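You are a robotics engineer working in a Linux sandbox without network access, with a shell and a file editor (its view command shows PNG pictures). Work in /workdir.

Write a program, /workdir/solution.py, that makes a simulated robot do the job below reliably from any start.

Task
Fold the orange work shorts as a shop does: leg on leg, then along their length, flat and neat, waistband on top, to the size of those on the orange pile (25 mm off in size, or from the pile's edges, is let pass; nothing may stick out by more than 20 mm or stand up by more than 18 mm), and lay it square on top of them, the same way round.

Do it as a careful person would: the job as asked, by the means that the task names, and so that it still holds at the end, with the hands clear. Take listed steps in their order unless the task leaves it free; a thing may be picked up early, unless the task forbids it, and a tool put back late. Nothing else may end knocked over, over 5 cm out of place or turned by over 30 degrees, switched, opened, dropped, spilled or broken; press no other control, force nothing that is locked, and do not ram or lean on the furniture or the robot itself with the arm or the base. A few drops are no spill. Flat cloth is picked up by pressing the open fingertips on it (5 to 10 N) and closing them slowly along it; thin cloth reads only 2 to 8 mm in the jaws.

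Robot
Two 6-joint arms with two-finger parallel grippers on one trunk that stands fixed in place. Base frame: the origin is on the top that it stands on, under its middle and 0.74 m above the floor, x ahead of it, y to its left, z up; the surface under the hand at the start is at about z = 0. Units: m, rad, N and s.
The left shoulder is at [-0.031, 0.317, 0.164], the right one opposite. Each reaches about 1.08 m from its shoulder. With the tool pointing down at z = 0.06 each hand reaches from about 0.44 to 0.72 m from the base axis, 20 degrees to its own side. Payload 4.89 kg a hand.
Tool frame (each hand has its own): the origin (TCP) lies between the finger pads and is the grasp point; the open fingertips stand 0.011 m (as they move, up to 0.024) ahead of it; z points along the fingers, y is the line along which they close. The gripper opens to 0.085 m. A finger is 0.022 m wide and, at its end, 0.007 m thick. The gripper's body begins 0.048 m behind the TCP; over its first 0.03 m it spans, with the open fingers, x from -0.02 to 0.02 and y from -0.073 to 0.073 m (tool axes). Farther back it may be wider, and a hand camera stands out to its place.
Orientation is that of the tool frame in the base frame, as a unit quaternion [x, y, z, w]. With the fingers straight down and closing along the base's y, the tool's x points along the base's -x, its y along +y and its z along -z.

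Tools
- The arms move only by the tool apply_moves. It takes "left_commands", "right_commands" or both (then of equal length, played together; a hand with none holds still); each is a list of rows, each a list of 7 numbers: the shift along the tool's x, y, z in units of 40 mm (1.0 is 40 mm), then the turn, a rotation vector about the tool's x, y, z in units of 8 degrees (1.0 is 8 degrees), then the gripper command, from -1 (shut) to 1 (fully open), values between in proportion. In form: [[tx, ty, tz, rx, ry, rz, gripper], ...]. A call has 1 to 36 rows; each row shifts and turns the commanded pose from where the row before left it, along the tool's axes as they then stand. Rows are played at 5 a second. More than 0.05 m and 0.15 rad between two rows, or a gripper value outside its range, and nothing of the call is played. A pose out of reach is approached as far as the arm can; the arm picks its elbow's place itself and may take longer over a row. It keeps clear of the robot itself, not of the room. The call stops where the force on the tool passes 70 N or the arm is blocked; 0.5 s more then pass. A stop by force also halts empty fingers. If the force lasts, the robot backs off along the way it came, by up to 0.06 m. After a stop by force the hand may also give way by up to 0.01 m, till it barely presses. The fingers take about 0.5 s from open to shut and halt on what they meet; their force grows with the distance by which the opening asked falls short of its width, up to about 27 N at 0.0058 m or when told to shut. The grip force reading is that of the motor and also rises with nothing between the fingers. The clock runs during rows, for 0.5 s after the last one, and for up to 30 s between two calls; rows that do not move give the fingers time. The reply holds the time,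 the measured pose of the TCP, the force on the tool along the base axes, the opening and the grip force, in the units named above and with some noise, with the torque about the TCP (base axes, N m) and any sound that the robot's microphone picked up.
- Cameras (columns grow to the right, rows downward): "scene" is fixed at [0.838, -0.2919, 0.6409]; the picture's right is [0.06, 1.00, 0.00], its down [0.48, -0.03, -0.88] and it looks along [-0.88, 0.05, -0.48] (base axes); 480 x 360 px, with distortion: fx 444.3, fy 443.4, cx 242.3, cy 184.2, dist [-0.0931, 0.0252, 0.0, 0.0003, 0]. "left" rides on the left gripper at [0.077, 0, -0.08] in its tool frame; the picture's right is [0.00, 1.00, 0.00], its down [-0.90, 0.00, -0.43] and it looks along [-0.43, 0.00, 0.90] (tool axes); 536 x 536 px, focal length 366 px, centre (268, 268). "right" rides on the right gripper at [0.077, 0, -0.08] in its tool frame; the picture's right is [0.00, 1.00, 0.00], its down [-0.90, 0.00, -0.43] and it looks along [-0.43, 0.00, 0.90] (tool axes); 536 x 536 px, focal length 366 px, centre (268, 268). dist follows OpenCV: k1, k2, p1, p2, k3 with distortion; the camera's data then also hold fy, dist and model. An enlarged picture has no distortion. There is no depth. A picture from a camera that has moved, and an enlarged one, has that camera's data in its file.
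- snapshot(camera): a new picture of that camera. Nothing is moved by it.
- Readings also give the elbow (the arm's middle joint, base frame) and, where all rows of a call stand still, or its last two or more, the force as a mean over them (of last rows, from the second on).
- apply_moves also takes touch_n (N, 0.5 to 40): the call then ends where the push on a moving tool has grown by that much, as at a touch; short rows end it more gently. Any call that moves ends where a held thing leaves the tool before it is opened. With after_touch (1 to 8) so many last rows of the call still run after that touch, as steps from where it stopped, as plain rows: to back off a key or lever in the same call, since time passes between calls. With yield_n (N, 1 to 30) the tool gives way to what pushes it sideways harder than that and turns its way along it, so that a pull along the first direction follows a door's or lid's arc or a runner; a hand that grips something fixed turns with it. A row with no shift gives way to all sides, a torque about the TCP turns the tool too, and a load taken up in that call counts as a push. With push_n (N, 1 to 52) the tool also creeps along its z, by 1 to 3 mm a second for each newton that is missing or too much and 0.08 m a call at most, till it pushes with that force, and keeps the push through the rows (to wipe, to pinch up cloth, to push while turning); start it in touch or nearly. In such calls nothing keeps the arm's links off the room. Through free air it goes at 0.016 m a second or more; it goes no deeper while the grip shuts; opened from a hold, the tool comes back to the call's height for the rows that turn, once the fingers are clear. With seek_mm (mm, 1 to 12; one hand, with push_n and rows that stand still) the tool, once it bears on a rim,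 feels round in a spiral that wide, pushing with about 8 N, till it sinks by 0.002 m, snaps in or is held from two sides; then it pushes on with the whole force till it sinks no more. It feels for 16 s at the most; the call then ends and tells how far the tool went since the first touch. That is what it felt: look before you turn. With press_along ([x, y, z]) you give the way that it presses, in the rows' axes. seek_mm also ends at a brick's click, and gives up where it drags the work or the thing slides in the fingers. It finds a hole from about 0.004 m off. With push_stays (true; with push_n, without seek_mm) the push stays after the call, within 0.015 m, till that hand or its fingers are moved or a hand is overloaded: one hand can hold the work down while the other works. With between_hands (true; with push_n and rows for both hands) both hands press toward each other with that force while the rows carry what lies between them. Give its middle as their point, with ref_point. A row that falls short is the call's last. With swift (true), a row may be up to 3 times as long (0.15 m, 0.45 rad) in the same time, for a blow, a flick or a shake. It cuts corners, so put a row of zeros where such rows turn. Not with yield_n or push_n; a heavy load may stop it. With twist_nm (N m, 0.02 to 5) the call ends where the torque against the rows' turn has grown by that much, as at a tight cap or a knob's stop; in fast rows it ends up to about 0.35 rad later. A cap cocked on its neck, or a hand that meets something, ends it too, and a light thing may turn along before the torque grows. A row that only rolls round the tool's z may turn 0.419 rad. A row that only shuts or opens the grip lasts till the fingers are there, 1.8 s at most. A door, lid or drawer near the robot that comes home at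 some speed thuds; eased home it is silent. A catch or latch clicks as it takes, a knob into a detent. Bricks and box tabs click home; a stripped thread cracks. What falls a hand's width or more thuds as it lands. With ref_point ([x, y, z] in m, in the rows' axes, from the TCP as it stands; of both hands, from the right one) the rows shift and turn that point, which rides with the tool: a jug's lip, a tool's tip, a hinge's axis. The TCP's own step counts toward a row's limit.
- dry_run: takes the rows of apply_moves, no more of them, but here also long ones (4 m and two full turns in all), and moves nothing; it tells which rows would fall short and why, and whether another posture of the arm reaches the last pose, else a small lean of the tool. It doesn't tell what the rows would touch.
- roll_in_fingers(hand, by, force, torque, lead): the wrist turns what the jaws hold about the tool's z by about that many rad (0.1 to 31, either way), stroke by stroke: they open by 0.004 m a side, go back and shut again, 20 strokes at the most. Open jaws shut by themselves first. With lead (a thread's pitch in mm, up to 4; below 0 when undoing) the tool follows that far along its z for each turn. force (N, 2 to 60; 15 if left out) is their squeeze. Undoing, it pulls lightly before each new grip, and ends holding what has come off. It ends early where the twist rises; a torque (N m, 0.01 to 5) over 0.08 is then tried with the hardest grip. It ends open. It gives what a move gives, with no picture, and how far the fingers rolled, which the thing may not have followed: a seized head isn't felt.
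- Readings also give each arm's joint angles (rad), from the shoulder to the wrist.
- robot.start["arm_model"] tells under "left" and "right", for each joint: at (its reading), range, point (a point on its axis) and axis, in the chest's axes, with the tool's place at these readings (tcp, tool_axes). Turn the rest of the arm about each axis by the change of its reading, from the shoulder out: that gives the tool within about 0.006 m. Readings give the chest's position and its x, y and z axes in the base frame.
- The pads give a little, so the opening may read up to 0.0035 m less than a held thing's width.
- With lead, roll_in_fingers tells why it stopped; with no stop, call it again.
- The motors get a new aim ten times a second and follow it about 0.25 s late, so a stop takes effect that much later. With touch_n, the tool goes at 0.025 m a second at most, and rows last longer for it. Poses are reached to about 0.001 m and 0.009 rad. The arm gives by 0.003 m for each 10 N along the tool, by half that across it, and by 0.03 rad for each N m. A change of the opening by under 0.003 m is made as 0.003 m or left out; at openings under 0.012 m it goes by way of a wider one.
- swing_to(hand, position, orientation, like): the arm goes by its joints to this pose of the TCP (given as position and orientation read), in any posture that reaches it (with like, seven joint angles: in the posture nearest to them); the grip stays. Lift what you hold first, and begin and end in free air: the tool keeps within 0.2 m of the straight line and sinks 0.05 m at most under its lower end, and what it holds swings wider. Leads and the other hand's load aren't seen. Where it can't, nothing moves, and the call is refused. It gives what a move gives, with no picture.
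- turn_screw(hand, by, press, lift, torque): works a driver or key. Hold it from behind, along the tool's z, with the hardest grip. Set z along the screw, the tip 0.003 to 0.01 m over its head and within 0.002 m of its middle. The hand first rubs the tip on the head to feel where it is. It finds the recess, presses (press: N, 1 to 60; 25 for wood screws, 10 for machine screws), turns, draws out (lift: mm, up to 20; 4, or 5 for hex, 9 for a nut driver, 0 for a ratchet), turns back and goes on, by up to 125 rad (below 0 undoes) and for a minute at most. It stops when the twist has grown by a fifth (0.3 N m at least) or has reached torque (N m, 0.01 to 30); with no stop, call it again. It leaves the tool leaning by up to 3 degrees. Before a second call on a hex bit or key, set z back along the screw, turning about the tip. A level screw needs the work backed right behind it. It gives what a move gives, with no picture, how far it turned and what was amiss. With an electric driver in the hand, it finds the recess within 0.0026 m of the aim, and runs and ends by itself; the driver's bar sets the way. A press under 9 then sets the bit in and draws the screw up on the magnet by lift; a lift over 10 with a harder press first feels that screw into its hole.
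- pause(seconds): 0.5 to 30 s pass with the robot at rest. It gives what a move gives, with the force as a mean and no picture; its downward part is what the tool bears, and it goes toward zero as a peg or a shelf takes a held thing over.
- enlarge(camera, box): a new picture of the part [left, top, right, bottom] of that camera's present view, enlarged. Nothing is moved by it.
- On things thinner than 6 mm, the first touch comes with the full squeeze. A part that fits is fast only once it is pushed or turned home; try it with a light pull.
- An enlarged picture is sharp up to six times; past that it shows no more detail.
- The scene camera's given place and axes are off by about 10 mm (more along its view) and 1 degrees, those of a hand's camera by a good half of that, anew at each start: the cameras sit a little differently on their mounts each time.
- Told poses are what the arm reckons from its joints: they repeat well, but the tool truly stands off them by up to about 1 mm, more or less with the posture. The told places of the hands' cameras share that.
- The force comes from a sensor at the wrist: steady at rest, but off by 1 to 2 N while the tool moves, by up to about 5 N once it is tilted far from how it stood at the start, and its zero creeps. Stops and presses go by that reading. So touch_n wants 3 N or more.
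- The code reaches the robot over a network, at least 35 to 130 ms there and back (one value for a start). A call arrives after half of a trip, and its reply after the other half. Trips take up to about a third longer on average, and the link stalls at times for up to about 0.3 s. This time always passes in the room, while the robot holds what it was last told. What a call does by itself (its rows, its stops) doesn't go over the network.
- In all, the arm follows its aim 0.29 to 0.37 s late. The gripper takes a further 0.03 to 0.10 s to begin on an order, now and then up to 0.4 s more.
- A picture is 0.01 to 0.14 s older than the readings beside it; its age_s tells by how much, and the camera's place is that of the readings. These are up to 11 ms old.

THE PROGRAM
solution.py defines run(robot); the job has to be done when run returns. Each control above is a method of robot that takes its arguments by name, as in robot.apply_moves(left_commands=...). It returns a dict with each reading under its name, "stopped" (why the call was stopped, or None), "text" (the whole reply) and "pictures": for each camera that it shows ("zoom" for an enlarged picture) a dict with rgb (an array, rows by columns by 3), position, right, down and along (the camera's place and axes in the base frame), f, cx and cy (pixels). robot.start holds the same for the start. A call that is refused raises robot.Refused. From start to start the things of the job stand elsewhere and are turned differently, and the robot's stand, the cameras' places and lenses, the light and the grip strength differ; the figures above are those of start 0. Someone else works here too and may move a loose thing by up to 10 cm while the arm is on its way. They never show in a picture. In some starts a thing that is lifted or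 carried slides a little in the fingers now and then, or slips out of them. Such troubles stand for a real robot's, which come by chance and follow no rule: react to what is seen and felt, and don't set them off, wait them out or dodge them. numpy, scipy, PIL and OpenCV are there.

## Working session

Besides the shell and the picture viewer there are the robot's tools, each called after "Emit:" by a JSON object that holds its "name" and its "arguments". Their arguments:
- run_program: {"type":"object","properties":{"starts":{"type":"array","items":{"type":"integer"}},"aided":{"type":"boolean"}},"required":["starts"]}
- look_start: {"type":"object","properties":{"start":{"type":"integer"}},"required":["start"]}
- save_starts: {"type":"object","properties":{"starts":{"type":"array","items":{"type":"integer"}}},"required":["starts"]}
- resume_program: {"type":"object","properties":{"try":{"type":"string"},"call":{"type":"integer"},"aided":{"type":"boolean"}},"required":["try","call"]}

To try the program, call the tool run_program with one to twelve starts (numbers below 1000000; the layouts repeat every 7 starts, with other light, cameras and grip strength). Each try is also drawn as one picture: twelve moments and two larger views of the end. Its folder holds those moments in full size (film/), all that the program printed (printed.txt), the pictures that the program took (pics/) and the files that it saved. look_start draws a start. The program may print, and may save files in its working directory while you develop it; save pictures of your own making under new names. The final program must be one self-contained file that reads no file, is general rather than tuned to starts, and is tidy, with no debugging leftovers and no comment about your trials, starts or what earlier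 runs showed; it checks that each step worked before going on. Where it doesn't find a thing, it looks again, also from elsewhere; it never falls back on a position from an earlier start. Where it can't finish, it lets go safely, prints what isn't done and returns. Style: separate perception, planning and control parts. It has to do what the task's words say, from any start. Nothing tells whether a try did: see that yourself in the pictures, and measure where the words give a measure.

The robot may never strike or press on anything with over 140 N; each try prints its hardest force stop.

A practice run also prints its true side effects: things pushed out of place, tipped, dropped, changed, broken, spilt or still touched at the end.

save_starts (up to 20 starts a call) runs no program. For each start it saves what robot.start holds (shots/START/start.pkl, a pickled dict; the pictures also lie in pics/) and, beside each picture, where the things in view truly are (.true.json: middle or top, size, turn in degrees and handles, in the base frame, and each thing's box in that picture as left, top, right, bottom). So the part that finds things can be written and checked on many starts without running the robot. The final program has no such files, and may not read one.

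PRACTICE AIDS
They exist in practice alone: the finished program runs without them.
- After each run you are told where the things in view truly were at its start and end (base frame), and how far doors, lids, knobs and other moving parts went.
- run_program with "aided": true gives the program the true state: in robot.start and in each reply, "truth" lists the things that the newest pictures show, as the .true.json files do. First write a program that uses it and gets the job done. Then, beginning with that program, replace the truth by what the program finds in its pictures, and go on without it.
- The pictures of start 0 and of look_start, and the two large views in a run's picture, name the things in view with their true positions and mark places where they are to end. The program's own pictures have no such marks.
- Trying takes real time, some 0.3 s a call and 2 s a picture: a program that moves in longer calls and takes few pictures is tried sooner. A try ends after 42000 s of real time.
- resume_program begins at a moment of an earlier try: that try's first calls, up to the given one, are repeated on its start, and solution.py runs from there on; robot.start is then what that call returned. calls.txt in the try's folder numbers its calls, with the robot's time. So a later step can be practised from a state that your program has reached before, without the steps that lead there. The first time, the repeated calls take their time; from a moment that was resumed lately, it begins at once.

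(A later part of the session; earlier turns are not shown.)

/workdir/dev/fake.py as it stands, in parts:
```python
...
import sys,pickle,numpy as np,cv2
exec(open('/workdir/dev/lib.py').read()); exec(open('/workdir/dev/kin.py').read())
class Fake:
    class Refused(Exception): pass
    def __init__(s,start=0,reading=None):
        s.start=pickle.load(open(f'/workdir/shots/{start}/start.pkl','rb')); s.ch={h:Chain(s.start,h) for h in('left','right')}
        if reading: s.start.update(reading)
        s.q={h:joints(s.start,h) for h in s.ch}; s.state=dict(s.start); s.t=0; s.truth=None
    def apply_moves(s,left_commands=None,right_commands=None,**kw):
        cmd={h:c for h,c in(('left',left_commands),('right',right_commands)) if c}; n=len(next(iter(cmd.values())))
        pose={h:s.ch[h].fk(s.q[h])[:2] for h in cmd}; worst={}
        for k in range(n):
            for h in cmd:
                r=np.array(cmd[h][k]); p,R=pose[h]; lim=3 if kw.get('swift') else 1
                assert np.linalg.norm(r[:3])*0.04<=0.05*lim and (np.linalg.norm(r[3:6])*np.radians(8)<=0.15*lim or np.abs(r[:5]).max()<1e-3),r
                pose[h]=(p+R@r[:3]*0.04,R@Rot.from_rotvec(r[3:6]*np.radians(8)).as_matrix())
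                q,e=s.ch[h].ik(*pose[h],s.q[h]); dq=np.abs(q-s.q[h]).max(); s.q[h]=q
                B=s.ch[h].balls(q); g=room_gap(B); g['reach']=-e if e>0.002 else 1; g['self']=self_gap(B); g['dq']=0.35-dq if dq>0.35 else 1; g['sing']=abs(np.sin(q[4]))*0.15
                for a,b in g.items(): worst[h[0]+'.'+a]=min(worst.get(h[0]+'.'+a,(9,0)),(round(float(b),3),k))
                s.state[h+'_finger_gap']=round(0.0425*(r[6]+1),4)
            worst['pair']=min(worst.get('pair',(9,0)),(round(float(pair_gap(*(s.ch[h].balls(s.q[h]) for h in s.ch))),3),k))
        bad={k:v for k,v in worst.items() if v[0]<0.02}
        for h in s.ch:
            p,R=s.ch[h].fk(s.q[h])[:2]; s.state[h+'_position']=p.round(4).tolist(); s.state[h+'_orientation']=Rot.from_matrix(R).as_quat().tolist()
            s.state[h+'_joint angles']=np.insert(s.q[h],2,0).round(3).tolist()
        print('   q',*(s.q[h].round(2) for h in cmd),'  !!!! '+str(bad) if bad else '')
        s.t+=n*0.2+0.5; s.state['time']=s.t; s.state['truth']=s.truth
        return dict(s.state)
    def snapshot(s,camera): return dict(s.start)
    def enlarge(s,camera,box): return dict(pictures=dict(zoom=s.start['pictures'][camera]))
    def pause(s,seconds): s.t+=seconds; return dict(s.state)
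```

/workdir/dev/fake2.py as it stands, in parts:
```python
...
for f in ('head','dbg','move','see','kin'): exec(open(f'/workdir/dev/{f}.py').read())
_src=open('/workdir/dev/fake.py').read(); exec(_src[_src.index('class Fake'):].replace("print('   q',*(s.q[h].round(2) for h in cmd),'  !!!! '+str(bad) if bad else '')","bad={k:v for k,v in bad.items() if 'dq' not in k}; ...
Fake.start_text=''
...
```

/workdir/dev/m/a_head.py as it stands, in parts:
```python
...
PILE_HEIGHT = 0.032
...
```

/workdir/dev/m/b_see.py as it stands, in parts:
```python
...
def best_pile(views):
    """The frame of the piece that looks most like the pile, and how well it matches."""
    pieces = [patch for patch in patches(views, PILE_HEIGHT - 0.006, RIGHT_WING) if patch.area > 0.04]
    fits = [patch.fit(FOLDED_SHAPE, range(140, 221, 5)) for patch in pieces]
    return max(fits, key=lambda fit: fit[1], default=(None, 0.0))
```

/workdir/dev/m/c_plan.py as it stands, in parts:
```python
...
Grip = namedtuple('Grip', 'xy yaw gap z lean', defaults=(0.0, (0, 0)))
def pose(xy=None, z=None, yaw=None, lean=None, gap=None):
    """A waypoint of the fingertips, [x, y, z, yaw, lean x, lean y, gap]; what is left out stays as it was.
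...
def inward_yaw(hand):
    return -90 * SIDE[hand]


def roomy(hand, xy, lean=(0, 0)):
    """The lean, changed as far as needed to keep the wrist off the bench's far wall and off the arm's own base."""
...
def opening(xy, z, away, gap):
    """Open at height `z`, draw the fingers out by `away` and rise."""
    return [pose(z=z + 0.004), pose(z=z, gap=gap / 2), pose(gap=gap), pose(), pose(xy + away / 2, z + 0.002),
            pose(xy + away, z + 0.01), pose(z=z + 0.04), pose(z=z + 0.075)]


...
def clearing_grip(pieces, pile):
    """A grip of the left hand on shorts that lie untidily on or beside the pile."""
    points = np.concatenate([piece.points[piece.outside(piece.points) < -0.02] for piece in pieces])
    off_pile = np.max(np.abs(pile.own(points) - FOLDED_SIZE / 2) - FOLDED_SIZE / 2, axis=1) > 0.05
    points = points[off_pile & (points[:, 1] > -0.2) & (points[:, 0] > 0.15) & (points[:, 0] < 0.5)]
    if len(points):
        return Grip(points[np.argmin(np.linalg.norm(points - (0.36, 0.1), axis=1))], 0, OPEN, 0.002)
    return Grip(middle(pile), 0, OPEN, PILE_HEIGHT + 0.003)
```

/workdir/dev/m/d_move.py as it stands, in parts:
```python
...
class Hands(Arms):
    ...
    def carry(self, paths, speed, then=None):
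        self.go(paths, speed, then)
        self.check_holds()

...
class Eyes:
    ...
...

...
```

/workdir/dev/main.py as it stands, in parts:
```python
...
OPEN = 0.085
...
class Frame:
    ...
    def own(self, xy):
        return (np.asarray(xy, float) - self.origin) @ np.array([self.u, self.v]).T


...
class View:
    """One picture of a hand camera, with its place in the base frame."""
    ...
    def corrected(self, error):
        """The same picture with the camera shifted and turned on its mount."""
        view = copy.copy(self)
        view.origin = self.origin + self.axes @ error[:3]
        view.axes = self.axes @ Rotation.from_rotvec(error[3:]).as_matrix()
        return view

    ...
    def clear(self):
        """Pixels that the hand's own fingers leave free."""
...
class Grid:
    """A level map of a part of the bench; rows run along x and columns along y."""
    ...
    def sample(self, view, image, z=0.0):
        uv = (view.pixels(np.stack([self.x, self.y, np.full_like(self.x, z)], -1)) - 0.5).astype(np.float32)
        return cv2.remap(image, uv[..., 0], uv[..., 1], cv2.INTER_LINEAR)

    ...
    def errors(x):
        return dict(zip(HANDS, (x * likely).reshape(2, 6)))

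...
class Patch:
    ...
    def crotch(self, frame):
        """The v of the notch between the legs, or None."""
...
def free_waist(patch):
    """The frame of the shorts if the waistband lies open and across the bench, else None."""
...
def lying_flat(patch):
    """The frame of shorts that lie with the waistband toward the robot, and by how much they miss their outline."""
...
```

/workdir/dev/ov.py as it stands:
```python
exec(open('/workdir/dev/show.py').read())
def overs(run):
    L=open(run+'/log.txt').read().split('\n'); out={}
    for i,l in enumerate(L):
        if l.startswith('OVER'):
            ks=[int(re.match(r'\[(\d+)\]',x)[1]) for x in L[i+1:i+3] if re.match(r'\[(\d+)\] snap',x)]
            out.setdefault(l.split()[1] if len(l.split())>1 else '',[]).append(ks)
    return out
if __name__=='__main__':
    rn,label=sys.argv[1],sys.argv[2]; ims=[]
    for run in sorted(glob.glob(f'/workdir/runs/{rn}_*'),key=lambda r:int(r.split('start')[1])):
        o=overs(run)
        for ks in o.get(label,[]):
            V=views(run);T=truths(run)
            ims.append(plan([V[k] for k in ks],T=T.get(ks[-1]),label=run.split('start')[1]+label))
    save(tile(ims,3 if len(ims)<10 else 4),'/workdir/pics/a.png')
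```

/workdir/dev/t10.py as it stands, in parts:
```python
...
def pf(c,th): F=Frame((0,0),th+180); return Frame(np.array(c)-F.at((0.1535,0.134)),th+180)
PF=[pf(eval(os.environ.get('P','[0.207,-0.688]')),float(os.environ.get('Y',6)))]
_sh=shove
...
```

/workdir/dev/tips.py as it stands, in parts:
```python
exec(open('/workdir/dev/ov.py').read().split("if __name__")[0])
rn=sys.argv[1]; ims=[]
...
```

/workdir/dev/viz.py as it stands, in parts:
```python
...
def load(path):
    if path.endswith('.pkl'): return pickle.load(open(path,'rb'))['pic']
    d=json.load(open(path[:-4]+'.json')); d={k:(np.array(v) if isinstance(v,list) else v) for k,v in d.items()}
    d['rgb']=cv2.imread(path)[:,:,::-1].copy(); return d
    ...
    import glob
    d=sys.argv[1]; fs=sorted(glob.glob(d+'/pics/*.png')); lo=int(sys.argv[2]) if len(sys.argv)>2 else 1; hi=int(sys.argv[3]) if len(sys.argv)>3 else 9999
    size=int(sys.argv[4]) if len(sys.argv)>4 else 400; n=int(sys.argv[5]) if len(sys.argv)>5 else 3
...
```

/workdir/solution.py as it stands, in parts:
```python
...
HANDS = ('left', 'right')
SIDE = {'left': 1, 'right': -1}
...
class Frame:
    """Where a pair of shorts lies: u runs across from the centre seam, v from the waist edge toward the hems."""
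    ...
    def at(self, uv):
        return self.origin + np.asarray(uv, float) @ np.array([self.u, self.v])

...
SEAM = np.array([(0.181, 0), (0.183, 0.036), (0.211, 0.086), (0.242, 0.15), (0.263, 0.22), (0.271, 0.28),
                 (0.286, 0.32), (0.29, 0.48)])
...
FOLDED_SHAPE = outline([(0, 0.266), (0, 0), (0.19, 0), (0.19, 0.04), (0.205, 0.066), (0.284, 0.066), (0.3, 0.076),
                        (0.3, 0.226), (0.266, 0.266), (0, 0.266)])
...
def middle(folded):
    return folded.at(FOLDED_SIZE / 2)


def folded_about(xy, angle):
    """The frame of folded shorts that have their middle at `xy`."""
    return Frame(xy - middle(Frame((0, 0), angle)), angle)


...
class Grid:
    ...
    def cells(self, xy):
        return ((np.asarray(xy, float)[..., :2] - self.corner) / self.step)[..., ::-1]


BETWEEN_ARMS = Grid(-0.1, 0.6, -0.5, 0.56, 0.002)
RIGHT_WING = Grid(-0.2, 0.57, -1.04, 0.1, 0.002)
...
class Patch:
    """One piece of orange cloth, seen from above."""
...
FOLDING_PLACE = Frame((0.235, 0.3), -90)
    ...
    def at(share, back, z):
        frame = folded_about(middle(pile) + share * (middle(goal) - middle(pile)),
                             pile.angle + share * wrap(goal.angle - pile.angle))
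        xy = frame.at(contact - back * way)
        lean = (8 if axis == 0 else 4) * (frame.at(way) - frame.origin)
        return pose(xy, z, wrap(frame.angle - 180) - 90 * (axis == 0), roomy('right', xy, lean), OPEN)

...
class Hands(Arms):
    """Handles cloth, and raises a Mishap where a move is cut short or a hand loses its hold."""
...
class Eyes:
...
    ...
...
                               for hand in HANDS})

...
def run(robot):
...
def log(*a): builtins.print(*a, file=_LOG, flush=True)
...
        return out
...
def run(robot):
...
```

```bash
        self.play({hand: opening(self.aim[hand][:2], z, np.array(away[hand]), gap) for hand in HANDS})

    def put_down(self):
        """Lowers what is still held onto the bench, lets go and lifts the hands clear."""
        raised = [hand for hand in HANDS if self.holds(hand) and self.aim[hand][2] > 0.13]
        if raised:
            places = {hand: np.clip(self.aim[hand][:2], (0.25, -0.35), (0.45, 0.35)) for hand in raised}
            self.move({hand: pose(xy, 0.13, lean=roomy(hand, xy)) for hand, xy in places.items()}, 0.3)
        self.play({hand: [pose(gap=max(0.05, self.aim[hand][6])), pose()] for hand in HANDS})
        self.move({hand: pose(z=max(self.aim[hand][2], 0.38)) for hand in HANDS}, 0.4)


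class Eyes:
    """Brings the hand cameras to their vantage points and takes pictures."""

    def __init__(self, robot, arms):
        self.robot, self.arms = robot, arms
        self.errors = {hand: np.zeros(6) for hand in HANDS}

    def look(self, *hands):
        pictures = {hand: self.robot.snapshot(camera=hand)['pictures'][hand] for hand in hands}
        return [View(picture, hand, self.arms.gap(hand)).corrected(self.errors[hand])
                for hand, picture in pictures.items()]

    def look_from(self, paths):
        self.arms.move(paths, 0.6, then={hand: [pose()] for hand in paths})
        return self.look(*paths)

    def overview(self, x=0.35, y=0.0, z=0.45, via=None):
        """Two views of the place (x, y), from its left and from its right."""
        return self.look_from({hand: [*(via or {}).get(hand, []),
                                      pose((x, y + 0.15 * SIDE[hand]), z, inward_yaw(hand), (0, 0), OPEN)]
                               for hand in HANDS})

    def survey(self):
        """Views of the whole bench, which also tell how the cameras sit on their mounts."""
        self.errors = {hand: np.zeros(6) for hand in HANDS}
        self.arms.move({hand: pose(z=0.41, lean=(0, 0), gap=OPEN) for hand in HANDS}, 0.45)
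        views = self.look_from({'left': pose((0.35, 0.2), 0.29, 40), 'right': pose((0.25, -0.62), 0.47, -90)})
        views += self.look_from({'left': pose((0.33, 0.22), 0.24, -20), 'right': pose((0.36, -0.3), 0.26, 0)})
        views += self.look_from({hand: pose((0.33, 0.22 * SIDE[hand]), 0.49, inward_yaw(hand)) for hand in HANDS})
        self.errors = mount_errors(views)
        return [view.corrected(self.errors[view.hand]) for view in views]


E
cat > e_job.py <<'E'
# ---------------------------------------------------------------------------------------------------------------------
# The job
# ---------------------------------------------------------------------------------------------------------------------

PATIENCE = 900


class Job:
    """The steps in their order. Each one looks at its result and raises a Mishap if it is not good."""

    def __init__(self, robot):
        self.hands = Hands(robot)
        self.eyes = Eyes(robot, self.hands)
        self.deadline = robot.start['time'] + PATIENCE
        self.untanglings = 0
        self.home = None
        self.pile = None
        self.stacked = False

    def out_of_time(self):
        return self.hands.reading['time'] > self.deadline

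    def do(self):
        views = self.eyes.survey()
        while not self.stacked:
            try:
                self.stack(*self.fold_across(*self.fold_legs(*self.flatten(views))))
            except Mishap as mishap:
                print('Taking the job up again:', mishap)
                self.hands.put_down()
                if self.home:
                    self.clear_pile()
                    self.return_pile()
                views = self.eyes.overview()
        self.return_pile()

    def find_shorts(self, views, z):
        pieces = patches(views, z) or patches(self.eyes.survey(), z)
        if not pieces:
            raise Stuck('the shorts are nowhere on the bench')
        return pieces[0]

    def flatten(self, views):
        """Works on the shorts until they lie flat, with the waistband toward the robot."""
        lays = 0
        while not self.out_of_time():
            shorts = self.find_shorts(views, 0.004)
            frame, fault = lying_flat(shorts)
            if fault < 0.018 + 0.007 * max(0, lays - 1):
                return shorts, frame
            waist = free_waist(shorts)
            if waist and lays < 4:
                views, lays = self.spread(shorts, waist), lays + 1
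            else:
                views, lays = self.untangle(self.find_shorts(views, 0.015)), 0
        raise Stuck('the shorts could not be laid flat in time')

    def untangle(self, shorts):
        """Goes from far end to far end until each hand has a hem corner, and lays the waistband open."""
        aim = np.array([0.33, 0]) + 0.12 * heading(-90 + 137 * self.untanglings) * (self.untanglings > 0)
        self.untanglings += 1
        holder, grip = heap_grip(shorts, aim)
        self.hands.go({hand: pose((0.36, 0.3 * SIDE[hand]), 0.42, inward_yaw(hand), (0, 0), OPEN)
                       for hand in [OTHER[holder]]}, 0.6)
        self.hands.pinch({holder: grip}, {holder: [pose(grip.xy, 0.28, grip.yaw, roomy(holder, grip.xy))]})
        tip, inward, length = self.trail(holder, long=False)
        if length > 0.58:
            tip, inward, length = self.trail(holder, long=True)
        for hop in range(3):
            self.hands.pinch({OTHER[holder]: tip_grip(OTHER[holder], tip, inward)})
            if hop == 2 or hop and length > 0.64:
                break
            self.hands.carry({holder: pose((0.43, 0.45 * SIDE[holder]), 0.14)}, 0.45,
                             then={holder: [pose(z=0.17, gap=OPEN), pose(z=0.2), pose(z=0.27), pose(z=0.34)]})
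            holder = OTHER[holder]
            tip, inward, length = self.trail(holder, long=True)
        self.hands.carry(hem_lift(holder), 0.45)
        half = self.hands.stretch(0.63, 3) - 0.005
        self.hands.go(hem_lay(half), 0.3, then={hand: [pose(z=0.2, gap=OPEN), pose(z=0.22), pose(z=0.25)]
                                                for hand in HANDS})
        return self.eyes.overview()

    def trail(self, holder, long):
        """Returns the far end of the trailed shorts, the way from it into the cloth, and their length up to it."""
        watcher = OTHER[holder]
        self.hands.carry(trail_paths(holder, self.hands.aim[holder][:2], long), 0.45, then={holder: [pose()]})
        pieces = (patches(self.eyes.look(watcher), 0.004)
                  or patches(self.eyes.look_from({watcher: pose((0.36, 0.12 * SIDE[holder]), 0.42)}), 0.004))
        if not pieces:
            raise Mishap('the end of the trailed shorts is out of sight')
        tip, inward = far_tip(pieces[0], np.array([0, -SIDE[holder]]))
        return tip, inward, hanging_length(self.hands.aim[holder], tip)

    def spread(self, shorts, waist):
        """Hangs the shorts by the waistband and lays them flat."""
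        grips = waist_grips(shorts, waist)
        twist = 180 if waist.v[0] < 0 else 0
        self.hands.pinch(grips)
        self.hands.carry(waist_lift(grips, twist * EARLY_TWIST), 0.4)
        half = self.hands.stretch(0.37, 4) - 0.004
        self.hands.shake()
        self.hands.carry(waist_lay(half, twist), 0.3)
        self.hands.let_go(0.005, {hand: (-0.01, 0.012 * SIDE[hand]) for hand in HANDS}, 0.04)
        return self.eyes.overview(0.32, via=chain(abreast(0.2, 0, 0.25, 0.17)))

    def fold_legs(self, shorts, flat):
        grips, arcs = leg_fold(shorts, flat)
        self.hands.pinch(grips, {'right': [pose((0.2, -0.2), 0.3, 150)], 'left': [pose((0.46, 0), 0.33, -20)]})
        self.hands.carry(arcs, 0.25)
        self.hands.let_go(0.008, {'left': 0.035 * flat.u, 'right': 0.012 * flat.u}, 0.04)
        views = self.eyes.overview(0.35, 0.13, via={'right': [pose((0.22, 0.08), 0.3)],
                                                    'left': [pose((0.44, 0.33), 0.3)]})
        shorts = self.find_shorts(views, 0.008)
        frame = along_centre_fold(shorts, flat)
        if not legs_aligned(shorts, frame):
            raise Mishap('the legs do not lie on each other')
        return shorts, frame

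    def fold_across(self, shorts, frame):
        grips = cross_fold_grips(shorts, frame)
        self.hands.pinch(grips, {hand: [pose(z=0.3, yaw=90)] for hand in HANDS})
        self.lay(grips, 'right', FOLDED_SIZE, FOLDING_PLACE, 0.0)
        views = self.eyes.overview(0.38, 0.17, via={'right': [pose((0.28, -0.05), 0.3)],
                                                    'left': [pose((0.48, 0.2), 0.33)]})
        packet = self.find_shorts(views, 0.012)
        frame = along_centre_fold(packet, FOLDING_PLACE)
        if not folded_to_size(packet, frame):
            raise Mishap('the folded shorts are not of the size of those on the pile')
        return packet, frame

    def lay(self, grips, inner, size, target, level):
        up, down = hang_and_lay(grips, inner, size, target, level)
        self.hands.carry(up, 0.3, then={inner: [pose()]})
        if min(self.hands.gap(hand) for hand in HANDS) < 0.0045:
            raise Mishap('a ply slid out of the fingers')
        self.hands.carry(down, 0.25)
        self.hands.let_go(level + 0.01, {hand: 0.025 * target.v for hand in HANDS}, 0.05)

    def stack(self, packet, frame):
        """Fetches the pile and lays the folded shorts on it."""
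        self.hands.go({'left': pose((0.36, 0.36), 0.42)}, 0.6)
        self.home = self.find_pile((0.2, -0.67), via=[pose((0.38, -0.2), 0.4, -60)])
        self.slide_pile(parking_place(packet))
        grips = packet_grips(packet, frame)
        least, most = packet.bounds(frame)
        self.hands.pinch(grips, {'left': [pose((0.28, 0.2), 0.3, 0)], 'right': [pose((0.47, -0.05), 0.3, 0)]})
        self.lay(grips, 'left', most - (0, least[1]), self.pile, PILE_HEIGHT)
        views = self.eyes.overview(0.38, middle(self.pile)[1], via={hand: [pose(z=0.25)] for hand in HANDS})
        if overhang(self.find_shorts(views, PILE_HEIGHT + 0.004), self.pile) > 0.024:
            raise Mishap('the shorts do not lie square on the pile')
        self.stacked = True

    def find_pile(self, near, via=()):
        """Looks for the pile from above `near`, then from above what it saw, then along the right wing."""
        places = [near, None, (0.3, -0.8), (0.4, -0.5), (0.38, -0.2)]
        pile = None
        for place in places:
            x, y = place if place is not None else middle(pile) if pile else near
            xy = (np.clip(x, 0.25, 0.42), y + 0.05)
            pile, match = best_pile(self.eyes.look_from({'right': [*via, pose(xy, 0.45, -90, roomy('right', xy), OPEN)]}))
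            if match > (0.3 if self.stacked else 0.65):
                self.pile = pile
                return pile
            via = ()
        raise Stuck('the pile is nowhere to be seen')

    def slide_pile(self, goal):
        """Pushes the pile leg by leg, looking after each push where it went."""
        for _ in range(8):
            leg = next_leg(self.pile, goal)
            if leg is None:
                return
            down, push, up = push_paths(self.pile, leg)
            if not self.hands.move({'right': down[:2]}, 0.5, then={'right': down[2:] + [pose()]}):
                self.hands.move({'right': push}, 0.2, then={'right': up})
            if self.hands.aim['right'][2] < 0.15:
                self.hands.move({'right': pose(z=0.2)}, 0.3)
            self.find_pile(middle(leg))
        raise Stuck('the pile does not go where it is pushed')

    def clear_pile(self):
        """Takes shorts that were badly laid or dropped away from the pile, to the left side of the bench."""
        for _ in range(3):
            pieces = patches(self.eyes.overview(0.36, -0.02, 0.5), 0.015)
            try:
                self.hands.go({'right': pose((0.36, -0.45), 0.42)}, 0.6)
                self.hands.pinch({'left': clearing_grip(pieces, self.pile)})
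                self.hands.carry({'left': [pose(z=0.3), pose((0.33, 0.12), 0.72, -90, (0, -25)), pose((0.35, 0.3)),
                                           pose((0.37, 0.3), 0.1, lean=(0, 0))]}, 0.4)
                return
            except Mishap as mishap:
                print('Clearing the pile again:', mishap)
            finally:
                self.hands.put_down()
        raise Stuck('the shorts could not be taken off the pile')

    def return_pile(self):
        self.hands.move({'left': pose((0.36, 0.42), 0.35)}, 0.6)
        if not self.stacked:
            self.find_pile(middle(self.pile))
        self.slide_pile(self.home)
        self.home = None


def run(robot):
    job = Job(robot)
    try:
        job.do()
        print('The shorts lie folded on the pile.')
    except Stuck as reason:
        job.hands.put_down()
        left = ['the shorts are not folded on the pile'] * (not job.stacked)
        left += ['the pile is not back in its place'] * bool(job.home)
        print(f'Not done: {" and ".join(left)}, because {reason}.')
E
sed -i 's/^CROSS_FOLD = 0.264/CROSS_FOLD = 0.264\nEARLY_TWIST = 0.5/' c_plan.py
cat > ../tail.py <<'E'


# ======== development tail ========
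import os, re, time, pickle, builtins, sys, traceback
_LOG = open('log.txt', 'a') if os.path.basename(os.getcwd()) != 'workdir' else None
np.set_printoptions(precision=3, suppress=True, linewidth=220)
def log(*a): builtins.print(*a, file=_LOG, flush=True)
def print(*a): builtins.print(*a); _LOG and log('SAY', *a)
def start_no():
    m = re.search(r'start(\d+)', os.getcwd()); return int(m.group(1)) if m else int(os.environ.get('ST', 0))
class Spy:
    def __init__(s, robot):
        s._r = robot; s.start = robot.start; s.Refused = robot.Refused; s.n = 0; s.truth = None; s.pile = None; s.t = robot.start['time']; s.keep(robot.start)
    def keep(s, r):
        for t in r.get('truth') or []:
            if t['name'] == 'orange work shorts': s.truth = t
            if t['name'] == 'folded orange shorts' and t['centre'][2] > 0.02: s.pile = t
    def corners(s): return np.array(s.truth['own_corners'] + [s.truth['neck']]) if s.truth else np.zeros((5, 3))
    def __getattr__(s, name):
        f = getattr(s._r, name)
        def call(**kw):
            t = time.time(); r = f(**kw); s.n += 1; s.keep(r)
            if name == 'apply_moves':
                n = len(kw.get('left_commands') or kw.get('right_commands'))
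                notes = [l for l in r.get('text', '').split('\n') if 'short' in l and 'orange' not in l or 'hardest' in l or 'sound' in l]
                log(f"[{s.n}] t={r['time']:.1f} ({n} rows {r['time']-s.t:.1f}s, real {time.time()-t:.0f})", *(f"| {h[0]} {np.array(r[h+'_position'])} F{r[h+'_force']} g{r[h+'_finger_gap']*1000:.1f}" for h in HANDS), (r['stopped'] or '')[:70], ' '.join(notes)[:200])
            elif name == 'snapshot':
                T = s.truth
                log(f"[{s.n}] snap {kw['camera']}", *(('H', T['own_corners'][:2], 'W', T['own_corners'][2:], 'C', T['neck'], 'top', T['top_z']) if T else ()))
            s.t = r.get('time', s.t)
            return r
        return call
R = [None]
def hook(owner, name, after=None, before=None):
    old = getattr(owner, name) if owner else globals()[name]
    def new(*a, **k):
        if before: before(*a, **k)
        out = old(*a, **k)
        if after: after(out, *a, **k)
        return out
    setattr(owner, name, new) if owner else globals().__setitem__(name, new)
def fr(F): return f'{F.origin} {F.angle:.1f}' if F else 'None'
def own(F):
    C = R[0].corners(); T = R[0].truth or {}
    return f"H,W,C {F.own(C[:, :2]).ravel()} z {C[:, 2]} top {T.get('top_z')} open {T.get('lies_open')} box {F.own(np.array(T.get('corners', [[0, 0, 0]]))[:, :2]).ravel()}"
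def zooms(view, size=170):
    m = cv2.morphologyEx((orange(view.rgb) & (view.clear() > 0)).astype(np.uint8), cv2.MORPH_OPEN, np.ones((5, 5), np.uint8)); m[400:] = 0
    n, l, st, _ = cv2.connectedComponentsWithStats(m)
    if n < 2: return
    k = 1 + np.argmax(st[1:, 4]); x, y, w, h = st[k, :4]; m = l == k
    for v in np.linspace(max(0, min(y - 5, 536 - size)), min(536 - size, max(0, y + h + 5 - size)), int(np.ceil((h + 10) / size))):
        for u in np.linspace(max(0, min(x - 5, 536 - size)), min(536 - size, max(0, x + w + 5 - size)), int(np.ceil((w + 10) / size))):
            if m[int(v):int(v) + size, int(u):int(u) + size].sum() > 300: R[0].enlarge(camera=view.hand, box=[int(u), int(v), int(u) + size, int(v) + size])
LABELS = dict(untangle='HH', spread='flat', fold_legs='half', fold_across='packet', stack='placed', do='after', clear_pile='clear')
LABEL = [None]
def _before_overview(*a, **k): LABEL[0] = LABELS.get(sys._getframe(2).f_code.co_name, 'other')
def _before_look(*a):
    if LABEL[0]: log('OVER', LABEL[0])
def _after_look(views, *a):
    label, LABEL[0] = LABEL[0], None
    if label in ZOOM:
        for v in views: zooms(v)
ZOOM = ('half', 'packet', 'placed')
hook(Eyes, 'overview', before=_before_overview); hook(Eyes, 'look', _after_look, _before_look)
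hook(Eyes, 'survey', lambda out, s: _LOG and pickle.dump(s.errors, open('errors.pkl', 'wb')))
def _tip(out, job, holder, long):
    d = np.linalg.norm(R[0].corners()[:4, :2] - out[0], axis=1); i, j = np.argsort(d)[:2]
    log('TIP', out[0], holder, 'long' if long else 'short', f'L {out[2]:.2f}', 'HHWW'[i] + str(i), round(d[i], 3), 'HHWW'[j] + str(j), round(d[j], 3))
hook(Job, 'trail', _tip)
hook(None, 'heap_grip', lambda out, p, aim: log('GRASP', out[0], out[1].xy, round(p.area, 3)))
hook(Hands, 'stretch', lambda out, *a: log('SPAN', round(2 * out, 3)))
hook(None, 'free_waist', lambda F, p: log('WAIST', fr(F), F and p.crotch(F)))
def _flat(out, p):
    F = out[0]
    if p.crotch(F): log('FLAT', fr(F), round(out[1], 3), 'lack', np.ravel([half_width(v) - p.span(F, v=v) * (-1, 1) for v in (0.025, 0.15, 0.22, 0.28, 0.34, 0.45)]), 'crotch', round(p.crotch(F), 3), 'top', (R[0].truth or {}).get('top_z'), 'Wz', R[0].corners()[2:4, 2])
hook(None, 'lying_flat', _flat)
hook(None, 'legs_aligned', lambda out, p, F: log('STRIP', out, fr(F), 'excess', np.array([p.span(F, v=v)[1] - half_width(v) for v in (0.02, 0.15, 0.22, 0.28, 0.34, 0.45)]), *p.bounds(F), own(F)))
hook(None, 'folded_to_size', lambda out, p, F: log('PACKET', out, fr(F), *p.bounds(F), own(F)))
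hook(None, 'overhang', lambda out, p, F: log('PLACED', round(out, 3), *p.bounds(F), own(F)))
hook(None, 'best_pile', lambda out, v: log('PILE', out[0] and middle(out[0]), out[0] and round(out[0].angle - 180, 1), round(out[1], 2), R[0].pile and (R[0].pile['centre'], R[0].pile['yaw'] + 90)))
_run = run
def run(robot):
    R[0] = Spy(robot); variant(start_no() % 12)
    try: _run(R[0])
    except Exception: log('CRASH', traceback.format_exc()); raise
    log('OVER end'); R[0].snapshot(camera='right'); log('END', R[0].truth, R[0].pile)
E
cat > ../v17.py <<'E'
def variant(k):
    global EARLY_TWIST, PATIENCE
    EARLY_TWIST = (0.5, 1.0)[k % 2]; PATIENCE = 170
E
cat > ../build.sh <<'E'
#!/bin/sh
cd /workdir; cat dev/m/[a-e]_*.py > dev/main.py
if [ -n "$1" ]; then cat dev/main.py dev/tail.py dev/$1.py > solution.py; else cp dev/main.py solution.py; fi
E
chmod +x ../build.sh; cd /workdir; dev/build.sh v17; wc -l solution.py dev/main.py; awk 'length>120' dev/main.py
```

```text
  1121 solution.py
  1032 dev/main.py
  2153 total
    return {holder: [lift] + [pose((x, y * side), z, inward_yaw(holder), (0, -lean * side)) for x, y, z, lean in course],
            pile, match = best_pile(self.eyes.look_from({'right': [*via, pose(xy, 0.45, -90, roomy('right', xy), OPEN)]}))
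```

```bash
cd /workdir; cat > dev/t11.py <<'E'
import sys,pickle,os
exec(open('/workdir/solution.py').read()); Rot=Rotation
exec(open('/workdir/dev/kin.py').read())
_src=open('/workdir/dev/fake.py').read(); exec(_src[_src.index('class Fake'):].replace("print('   q',*(s.q[h].round(2) for h in cmd),'  !!!! '+str(bad) if bad else '')","bad={k:v for k,v in worst.items() if 'dq' not in k and v[0]<(float(os.environ.get('PG',0.035)) if k=='pair' else 0.015)}; bad and print('  !!!! '+str(bad),[f.name for f in traceback.extract_stack()[-9:-4] if f.name not in ('call','new','go','move','play','send')])").replace("s.state[h+'_finger_gap']=round(0.0425*(r[6]+1),4)","s.state[h+'_finger_gap']=max(0.006,round(0.0425*(r[6]+1),4))"))
r=Fake(0); r.state['text']=''; r.state['stopped']=None
for h in HANDS: r.start['pictures'].setdefault(h,r.start['pictures']['scene'])
mount_errors=lambda v:{h:np.zeros(6) for h in HANDS}; pickle.dump=lambda *a:0; zooms=lambda *a:0
E=lambda k,d:eval(os.environ.get(k,d))
HALF=np.r_[[(0,0)],SEAM,[(0.045,0.48),(0,0.29)]]
heap=np.array([(0,-0.25),(0.2,-0.2),(0.21,-0.07),(0,-0.1)])*(1,E('MIR','1'))
M=[[heap]]; PF=[folded_about(np.array(E('P','[0.207,-0.688]')),180+E('Y','6'))]; S=dict(lays=0,trails=0,fail=E('FAIL','0'))
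def patches(views,z,grid=BETWEEN_ARMS):
    m=np.zeros(grid.x.shape,np.uint8)
    for p in (M[0] if grid is not RIGHT_WING else [PF[0].at(FOLDED_SHAPE)]): cv2.fillPoly(m,[grid.cells(p).round().astype(np.int32)],1)
    return [Patch(m>0,grid)]
hook(None,'push_paths',lambda out,p,g:PF.__setitem__(0,folded_about(middle(g)+np.random.randn(2)*0.006,g.angle+np.random.randn()*4)))
def _trail(job,holder,long):
    s=SIDE[holder]; y=s*(0.13 if long else 0.15 if S['trails']==0 and not E('LONG','0') else 0.03); S['trails']+=1; x=E('TX','0.3')
    M[0]=[np.array([(x,y),(x+0.08,y+s*0.15),(0.4,s*0.48),(x-0.08,y+s*0.15)])]
hook(Job,'trail',before=_trail)
_st=Hands.stretch; Hands.stretch=lambda s,most,force:_st(s,most-0.015 if most<0.5 else most,force)
def ov(*a,**k):
    label=LABELS.get(sys._getframe(2).f_code.co_name)
    if label=='HH': F=Frame((0.47,E('HY','0')),180+E('HA','0')); M[0]=[F.at(HALF),F.at(HALF*(-1,1))]
    if label=='flat':
        S['F']=F=Frame((0.1,E('FY','0')),E('FA','0')); h=HALF*((0.85,1) if E('RELAY','0') and S['lays']==0 else (1,1)); S['lays']+=1; M[0]=[F.at(h),F.at(HALF*(-1,1))]
    if label=='half': M[0]=[S['F'].at(HALF*(1.03,1))]
    if label=='packet': M[0]=[FOLDING_PLACE.at([(0,0),(0.18,0),(0.2,0.07),(0.305,0.07),(0.275,0.272),(0,0.272)])]
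    if label=='placed': M[0]=[PF[0].at(FOLDED_SHAPE*(1.3 if S['fail'] else 1,1))]; S['fail']=0
    if label=='after': M[0]=[heap*(1,E('MIR','1'))+(0.25,0.45)]
    LABEL[0]=label; log('OVER',label)
Eyes.overview=Eyes.overview.__closure__[[c for c in Eyes.overview.__code__.co_freevars].index('old')].cell_contents; hook(Eyes,'overview',before=ov)
_v=variant
def variant(k):
    global PATIENCE
    _v(k); PATIENCE=900
run(r)
E
ST=0 RELAY=1 python3 dev/t11.py 2>&1 | grep -E '!!!!|^[A-Z]|File|Error|^ +[a-z]' | cut -c1-220
```

```text
WAIST None None
GRASP right [ 0.174 -0.108] 0.029
TIP [ 0.3   -0.151] right short L 0.52 H0 0.336 H1 0.336
TIP [0.3   0.132] left long L 0.71 H0 0.328 H1 0.328
SPAN 0.63
OVER HH
OVER HH
WAIST [0.471 0.   ] 180.0 0.2951666826847895
SPAN 0.355
OVER flat
OVER flat
FLAT [ 0.099 -0.002] 0.1 0.041 lack [0.    0.025 0.001 0.034 0.    0.038 0.    0.04  0.002 0.041 0.    0.042] crotch 0.295 top None Wz [0. 0.]
WAIST [ 0.099 -0.001] 0.1 0.2949215804585087
SPAN 0.355
OVER flat
OVER flat
FLAT [0.099 0.001] -0.0 0.001 lack [-0.     0.001 -0.001  0.001 -0.001 -0.001 -0.001 -0.001  0.     0.001 -0.001 -0.   ] crotch 0.295 top None Wz [0. 0.]
  !!!! {'pair': (0.033, 7)} ['run', 'run', 'do', 'fold_legs', 'let_go']
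OVER half
OVER half
STRIP True [ 0.1 -0. ] 0.0 excess [0.006 0.008 0.007 0.009 0.008 0.009] [ 0. -0.] [0.298 0.48 ] H,W,C [ 0.  -0.1  0.  -0.1  0.  -0.1  0.  -0.1  0.  -0.1] z [0. 0. 0. 0. 0.] top None open None box [ 0.  -0.1]
OVER packet
OVER packet
PACKET True [0.233 0.299] -89.2 [-0.001 -0.001] [0.306 0.275] H,W,C [-0.237  0.296 -0.237  0.296 -0.237  0.296 -0.237  0.296 -0.237  0.296] z [0. 0. 0. 0. 0.] top None open None box [-0.237  0.296]
PILE [ 0.207 -0.688] 5.9 1.0 None
PILE [ 0.342 -0.669] 2.7 1.0 None
PILE [ 0.363 -0.176] -4.1 1.0 None
OVER placed
OVER placed
PLACED 0.002 [-0.002 -0.001] [0.301 0.268] H,W,C [0.004 0.509 0.004 0.509 0.004 0.509 0.004 0.509 0.004 0.509] z [0. 0. 0. 0. 0.] top None open None box [0.004 0.509]
PILE [ 0.342 -0.671] -0.5 1.0 None
PILE [ 0.206 -0.691] 8.6 1.0 None
The shorts lie folded on the pile.
OVER end
END None None
```

```bash
cd /workdir; t(){ echo "== $*"; env "$@" python3 dev/t11.py 2>&1 | grep -E '!!!!|^(PILE|Tak|Not|The|CRASH|Clear|TIP|GRASP)|File|Error' | cut -c1-170; }; t ST=1 PG=0.06 P="[0.075,-0.68]" Y=-12 FA=5 FY=0.02; t ST=0 P="[0.2,-0.6]" Y=12 FA=-5 FY=-0.02 FAIL=1 LONG=1 HA=20; t ST=1 MIR=-1 TX=0.48 P="[0.12,-0.78]" HA=-30 HY=0.05
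```

```text
== ST=1 PG=0.06 P=[0.075,-0.68] Y=-12 FA=5 FY=0.02
GRASP right [ 0.174 -0.108] 0.029
TIP [ 0.3   -0.151] right short L 0.52 H0 0.336 H1 0.336
TIP [0.3   0.132] left long L 0.71 H0 0.328 H1 0.328
  !!!! {'l.wall': (0.012, 13), 'pair': (0.058, 7)} ['do', 'fold_legs', 'pinch']
  !!!! {'pair': (0.015, 14)} ['do', 'fold_legs', 'carry']
  !!!! {'pair': (-0.009, 7)} ['run', 'run', 'do', 'fold_legs', 'let_go']
  !!!! {'pair': (0.036, 0)} ['fold_legs', 'overview', 'look_from']
  !!!! {'pair': (0.054, 14)} ['fold_across', 'lay', 'carry']
  !!!! {'pair': (0.048, 1)} ['fold_across', 'lay', 'carry']
PILE [ 0.075 -0.68 ] -11.5 1.0 None
PILE [ 0.351 -0.717] 6.1 1.0 None
PILE [ 0.364 -0.163] 0.4 1.0 None
  !!!! {'pair': (0.059, 9)} ['stack', 'lay', 'carry']
  !!!! {'pair': (0.059, 0)} ['run', 'do', 'stack', 'lay', 'let_go']
PILE [ 0.336 -0.703] -1.2 1.0 None
PILE [ 0.077 -0.681] -14.5 1.0 None
The shorts lie folded on the pile.
== ST=0 P=[0.2,-0.6] Y=12 FA=-5 FY=-0.02 FAIL=1 LONG=1 HA=20
GRASP right [ 0.174 -0.108] 0.029
TIP [ 0.3   -0.031] right short L 0.64 H0 0.302 H1 0.302
TIP [ 0.3   -0.131] right long L 0.71 H0 0.328 H1 0.328
TIP [0.3   0.132] left long L 0.71 H0 0.328 H1 0.328
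PILE [ 0.2 -0.6] 12.0 1.0 None
PILE [ 0.371 -0.587] 1.2 1.0 None
PILE [ 0.363 -0.177] 2.5 1.0 None
Taking the job up again: the shorts do not lie square on the pile
  !!!! {'l.reach': (-0.133, 11)} ['do', 'clear_pile', 'carry']
PILE [ 0.363 -0.177] 2.5 1.0 None
PILE [ 0.324 -0.597] -4.5 1.0 None
PILE [ 0.204 -0.596] 5.7 1.0 None
GRASP left [0.366 0.262] 0.029
TIP [0.3   0.032] left short L 0.64 H0 0.302 H1 0.302
TIP [0.3   0.132] left long L 0.71 H0 0.328 H1 0.328
TIP [ 0.3   -0.131] right long L 0.71 H0 0.328 H1 0.328
PILE [ 0.204 -0.596] 5.7 1.0 None
PILE [ 0.342 -0.589] 0.3 1.0 None
PILE [ 0.355 -0.175] -2.1 1.0 None
PILE [ 0.33  -0.589] 5.8 1.0 None
PILE [ 0.197 -0.589] 2.8 1.0 None
The shorts lie folded on the pile.
== ST=1 MIR=-1 TX=0.48 P=[0.12,-0.78] HA=-30 HY=0.05
GRASP left [0.174 0.108] 0.029
TIP [0.48  0.152] left short L 0.51 H0 0.503 H1 0.503
TIP [ 0.48  -0.131] right long L 0.71 H0 0.498 H1 0.498
  !!!! {'l.wall': (0.014, 11)} ['flatten', 'spread', 'pinch']
  !!!! {'l.wall': (0.01, 3)} ['flatten', 'spread', 'carry']
  !!!! {'pair': (0.033, 7)} ['run', 'run', 'do', 'fold_legs', 'let_go']
PILE [ 0.12 -0.78] 5.9 1.0 None
PILE [ 0.344 -0.778] -3.1 1.0 None
PILE [ 0.356 -0.176] 0.5 1.0 None
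PILE [ 0.327 -0.77 ] -2.0 1.0 None
PILE [ 0.119 -0.787] 2.1 1.0 None
The shorts lie folded on the pile.
```

```bash
cd /workdir; cat > dev/show.py <<'E'
import sys,glob,re; sys.path.insert(0,'/workdir/dev')
import os
if os.path.exists('/workdir/pics/a.png'): os.remove('/workdir/pics/a.png')
from viz import load,save,tile
import pickle,os,json
exec(open('/workdir/dev/main.py').read()); np.set_printoptions(precision=3,suppress=True,linewidth=200)
def views(run):
    try: E=pickle.load(open(run+'/errors.pkl','rb'))
    except Exception: E={h:np.zeros(6) for h in HANDS}
    out={}; hand='right'; gaps={}; g={h:OPEN for h in HANDS}
    if os.path.exists(run+'/log.txt'):
      for l in open(run+'/log.txt'):
        m=re.match(r'\[(\d+)\] t=.*?g([\d.]+) \|.*?g([\d.]+)',l)
        if m: g=dict(left=float(m[2])/1000,right=float(m[3])/1000)
        m=re.match(r'\[(\d+)\] snap',l)
        if m: gaps[int(m[1])]=g
    calls=[int(l.split()[0]) for l in open(run+'/calls.txt') if l.split()[-1] in('snapshot','enlarge')]
    calls=iter(calls)
    for f in sorted(glob.glob(run+'/pics/*.png'),key=lambda f:int(os.path.basename(f).split('_')[0])):
        k,cam=os.path.basename(f)[:-4].split('_'); k=int(k)
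        if k==0: continue
        k=next(calls)
        if cam=='scene': out[k]=(f,cam,'right'); continue
        out[k]=(f,cam,hand:=(cam if cam!='zoom' else hand))
    class L(dict):
        def __getitem__(s,k):
            f,cam,hand=dict.__getitem__(s,k); p=load(f); v=View(p,hand,gaps.get(k,{hand:OPEN})[hand]).corrected(E[hand]); v.cam=cam; return v
        def cam(s,k): return dict.__getitem__(s,k)[1]
    return L(out)
def truths(run):
    T={}
    for l in open(run+'/log.txt'):
        m=re.match(r'\[(\d+)\] snap \w+ H (\[.*\]) W (\[.*\]) C (\[.*\]) top',l)
        if m: T[int(m[1])]=np.array(eval(m[2])+eval(m[3])+[eval(m[4])])
    return T
G0=Grid(0.05,0.6,-0.42,0.42,0.002)
def plan(vs,grid=G0,z=0.005,T=None,label=''):
    acc=0;W=0
    for v in vs:
        d=np.hypot(grid.x-v.origin[0],grid.y-v.origin[1]); w=(grid.sample(v,(v.clear() if v.cam!='zoom' else np.ones((536,536),np.uint8))*255,z)==255)*np.exp(-d*40)*(v.focal/366)**4+1e-30
        acc=acc+grid.sample(v,v.rgb,z)*w[...,None]; W=W+w
    im=np.ascontiguousarray((acc/W[...,None]).astype(np.uint8))
    for x in np.arange(-0.2,0.7,0.1):
        for y in np.arange(-1,0.7,0.1): cv2.circle(im,tuple(grid.cells((x,y)).round().astype(int)),1,(0,255,255) if abs(y)>0.01 else (255,255,255),-1)
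    if T is not None:
        for p,n in zip(T,('H0','H1','W2','W3','C')):
            c=tuple(grid.cells(p).round().astype(int)); cv2.circle(im,c,2,(0,255,0),-1); cv2.putText(im,n+(f' {p[2]*100:.0f}' if p[2]>0.025 else ''),(c[0]+4,c[1]),0,0.4,(0,255,0),1)
    cv2.putText(im,label,(3,12),0,0.45,(255,255,0),1); return im
E
cat > dev/reg.py <<'E'
exec(open('/workdir/dev/ov.py').read().split("if __name__")[0]); import time
for run in sorted(glob.glob(f'/workdir/runs/{sys.argv[1]}_*')):
    V=views(run); o=overs(run); T=truths(run)
    if sys.argv[1]=='016':
        raw=[View(load(dict.__getitem__(V,k)[0]),V.cam(k),OPEN) for k in sorted(V)[:6]]; e=mount_errors(raw); E=pickle.load(open(run+'/errors.pkl','rb')); print(run[-2:],'calib diff',max(np.abs(e[h]-E[h]).max() for h in HANDS).round(4))
    for label in ('HH','flat','after'):
        for ks in o.get(label,[]):
            p=patches([V[k] for k in ks],0.004)[0]; t=time.time(); F,f=lying_flat(p); W=free_waist(p); c=T[ks[-1]][4]
            print('   ',label,'flat',round(f,3),'waist',W and (W.origin,round(W.angle,1),p.crotch(W) and round(p.crotch(W),3),W.own(c[:2])),round(time.time()-t,2))
E
python3 dev/reg.py 016
```

```text
72 calib diff 0.0
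    HH flat inf waist (array([ 0.475, -0.023]), 179.9, np.float64(0.289), array([ 0.005, -0.001])) 0.19
    flat flat 0.011 waist (array([ 0.079, -0.006]), 1.8, np.float64(0.285), array([-0.007, -0.003])) 0.19
    after flat inf waist None 0.17
73 calib diff 0.0
    HH flat inf waist (array([ 0.468, -0.01 ]), 182.0, None, array([ 0.002, -0.001])) 0.17
    HH flat inf waist None 0.18
    flat flat 0.05 waist None 0.17
    flat flat 0.053 waist None 0.22
74 calib diff 0.0
    HH flat inf waist (array([ 0.48 , -0.007]), 180.6, None, array([ 0.001, -0.   ])) 0.2
    flat flat 0.014 waist (array([ 0.077, -0.007]), 1.1, np.float64(0.285), array([ 0.   , -0.002])) 0.21
75 calib diff 0.0
    HH flat inf waist (array([ 0.479, -0.008]), 179.9, np.float64(0.289), array([ 0.003, -0.002])) 0.18
    HH flat inf waist None 0.13
    flat flat 0.048 waist None 0.24
    flat flat 0.055 waist None 0.16
76 calib diff 0.0
    HH flat inf waist (array([ 0.463, -0.014]), 178.7, None, array([-0.   , -0.004])) 0.16
    flat flat 0.006 waist (array([ 0.083, -0.009]), 0.3, np.float64(0.283), array([-0.005, -0.003])) 0.21
    after flat 0.009 waist (array([ 0.082, -0.005]), -1.3, np.float64(0.284), array([-0.019, -0.001])) 0.23
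77 calib diff 0.0
    HH flat inf waist (array([ 0.462, -0.021]), 181.3, None, array([-0.002, -0.001])) 0.2
    flat flat 0.048 waist None 0.18
    flat flat 0.047 waist None 0.17
    flat flat 0.048 waist None 0.2
78 calib diff 0.0
    HH flat inf waist (array([ 0.449, -0.039]), 177.8, None, array([ 0.002, -0.002])) 0.19
    flat flat 0.015 waist (array([ 0.079, -0.008]), 1.1, np.float64(0.287), array([-0.001, -0.002])) 0.17
79 calib diff 0.0
    HH flat inf waist (array([ 0.461, -0.022]), 179.9, None, array([ 0.003, -0.   ])) 0.15
    flat flat 0.078 waist (array([0.09 , 0.003]), -9.8, np.float64(0.283), array([-0.01 ,  0.003])) 0.19
    flat flat 0.012 waist (array([0.105, 0.001]), 0.9, np.float64(0.289), array([0.006, 0.001])) 0.19
80 calib diff 0.0
    HH flat inf waist (array([ 0.441, -0.031]), 179.1, None, array([ 0.001, -0.002])) 0.17
    HH flat inf waist None 0.26
    flat flat 0.039 waist (array([ 0.083, -0.006]), 0.0, np.float64(0.283), array([-0.004, -0.003])) 0.16
81 calib diff 0.0
    HH flat inf waist (array([ 0.409, -0.031]), 173.1, None, array([ 0.011, -0.004])) 0.26
    flat flat 0.048 waist None 0.25
    flat flat 0.047 waist None 0.18
    after flat 0.049 waist None 0.18
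82 calib diff 0.0
    HH flat inf waist None 0.2
    HH flat inf waist None 0.21
83 calib diff 0.0
    HH flat inf waist (array([ 0.465, -0.029]), 179.3, None, array([-0.001,  0.001])) 0.32
    HH flat inf waist None 0.16
    flat flat 0.045 waist None 0.19
    after flat inf waist None 0.25
```

```bash
cd /workdir; python3 - <<'E'
import re
def sub(f,a,b):
    s=open(f).read(); assert a in s,a; open(f,'w').write(s.replace(a,b))
sub('dev/m/c_plan.py',"pose(z=z + 0.04), pose(z=z + 0.075)]","pose(z=z + 0.03), pose(z=z + 0.05)]")
sub('dev/m/c_plan.py',"""    return {holder: [lift] + [pose((x, y * side), z, inward_yaw(holder), (0, -lean * side)) for x, y, z, lean in course],
            watcher: [aside, pose(), pose(), pose((0.36, 0), 0.35)]}""","""    trail = [pose((x, y * side), z, inward_yaw(holder), (0, -lean * side)) for x, y, z, lean in course]
    return {holder: [lift, *trail], watcher: [aside, pose(), pose(), pose((0.36, 0), 0.35)]}""")
sub('dev/m/e_job.py',"""                self.hands.carry({'left': [pose(z=0.3), pose((0.33, 0.12), 0.72, -90, (0, -25)), pose((0.35, 0.3)),
                                           pose((0.37, 0.3), 0.1, lean=(0, 0))]}, 0.4)
""","""                self.hands.carry({'left': CLEARING_PATH}, 0.4)
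""")
sub('dev/m/c_plan.py',"""    return Grip(middle(pile), 0, OPEN, PILE_HEIGHT + 0.003)
""","""    return Grip(middle(pile), 0, OPEN, PILE_HEIGHT + 0.003)


CLEARING_PATH = [pose(z=0.3), pose((0.32, 0), 0.73, -90, (0, -35)), pose((0.33, 0.14), 0.665, lean=(0, -25)),
                 pose((0.37, 0.32), 0.5, lean=(0, 0)), pose(z=0.1)]
""")
sub('dev/m/e_job.py',"""            pile, match = best_pile(self.eyes.look_from({'right': [*via, pose(xy, 0.45, -90, roomy('right', xy), OPEN)]}))
""","""            views = self.eyes.look_from({'right': [*via, pose(xy, 0.45, -90, roomy('right', xy), OPEN)]})
            pile, match = best_pile(views)
""")
E
dev/build.sh v17;  t(){ echo "== $*"; env "$@" python3 dev/t11.py 2>&1 | grep -E '!!!!|^(Tak|Not|The|CRASH|Clear)|File|Error' | cut -c1-170; }; t ST=1 P="[0.075,-0.68]" Y=-12 FA=3 FY=0.01; t ST=0 FAIL=1
```

```text
== ST=1 P=[0.075,-0.68] Y=-12 FA=3 FY=0.01
  !!!! {'pair': (0.034, 14)} ['do', 'fold_legs', 'carry']
  !!!! {'pair': (0.008, 7)} ['run', 'run', 'do', 'fold_legs', 'let_go']
The shorts lie folded on the pile.
== ST=0 FAIL=1
  !!!! {'pair': (0.033, 7)} ['run', 'run', 'do', 'fold_legs', 'let_go']
Taking the job up again: the shorts do not lie square on the pile
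  !!!! {'pair': (0.033, 7)} ['run', 'run', 'do', 'fold_legs', 'let_go']
The shorts lie folded on the pile.
```

```bash
cd /workdir; cat >> dev/kin.py <<'E'
def who(B,C):
    D=np.linalg.norm(B[:,None,:3]-C[None,:,:3],axis=2)-B[:,None,3]-C[None,:,3]; i,j=np.unravel_index(D.argmin(),D.shape); return i,j,B[i].round(2),C[j].round(2),D.min().round(3)
_pg=pair_gap
def pair_gap(B,C):
    g=_pg(B,C)
    if g<0.035 and len(B)==len(C) and os.environ.get('WHO'): print('   who',*who(B,C))
    return g
E
WHO=1 ST=1 FA=3 FY=0.01 python3 dev/t11.py 2>&1 | grep -E 'who|!!!!' | cut -c1-150
```

```text
   who 5 37 [0.1  0.29 0.16 0.06] [0.19 0.21 0.15 0.02] 0.034
   who 5 37 [0.11 0.29 0.16 0.06] [0.19 0.22 0.12 0.02] 0.034
  !!!! {'pair': (0.034, 14)} ['do', 'fold_legs', 'carry']
   who 5 37 [0.11 0.29 0.16 0.06] [0.19 0.23 0.1  0.02] 0.031
   who 5 37 [0.12 0.3  0.16 0.06] [0.19 0.24 0.11 0.02] 0.021
   who 5 37 [0.12 0.3  0.16 0.06] [0.19 0.24 0.13 0.02] 0.013
   who 5 37 [0.12 0.3  0.16 0.06] [0.19 0.24 0.15 0.02] 0.008
  !!!! {'pair': (0.008, 7)} ['run', 'run', 'do', 'fold_legs', 'let_go']
```

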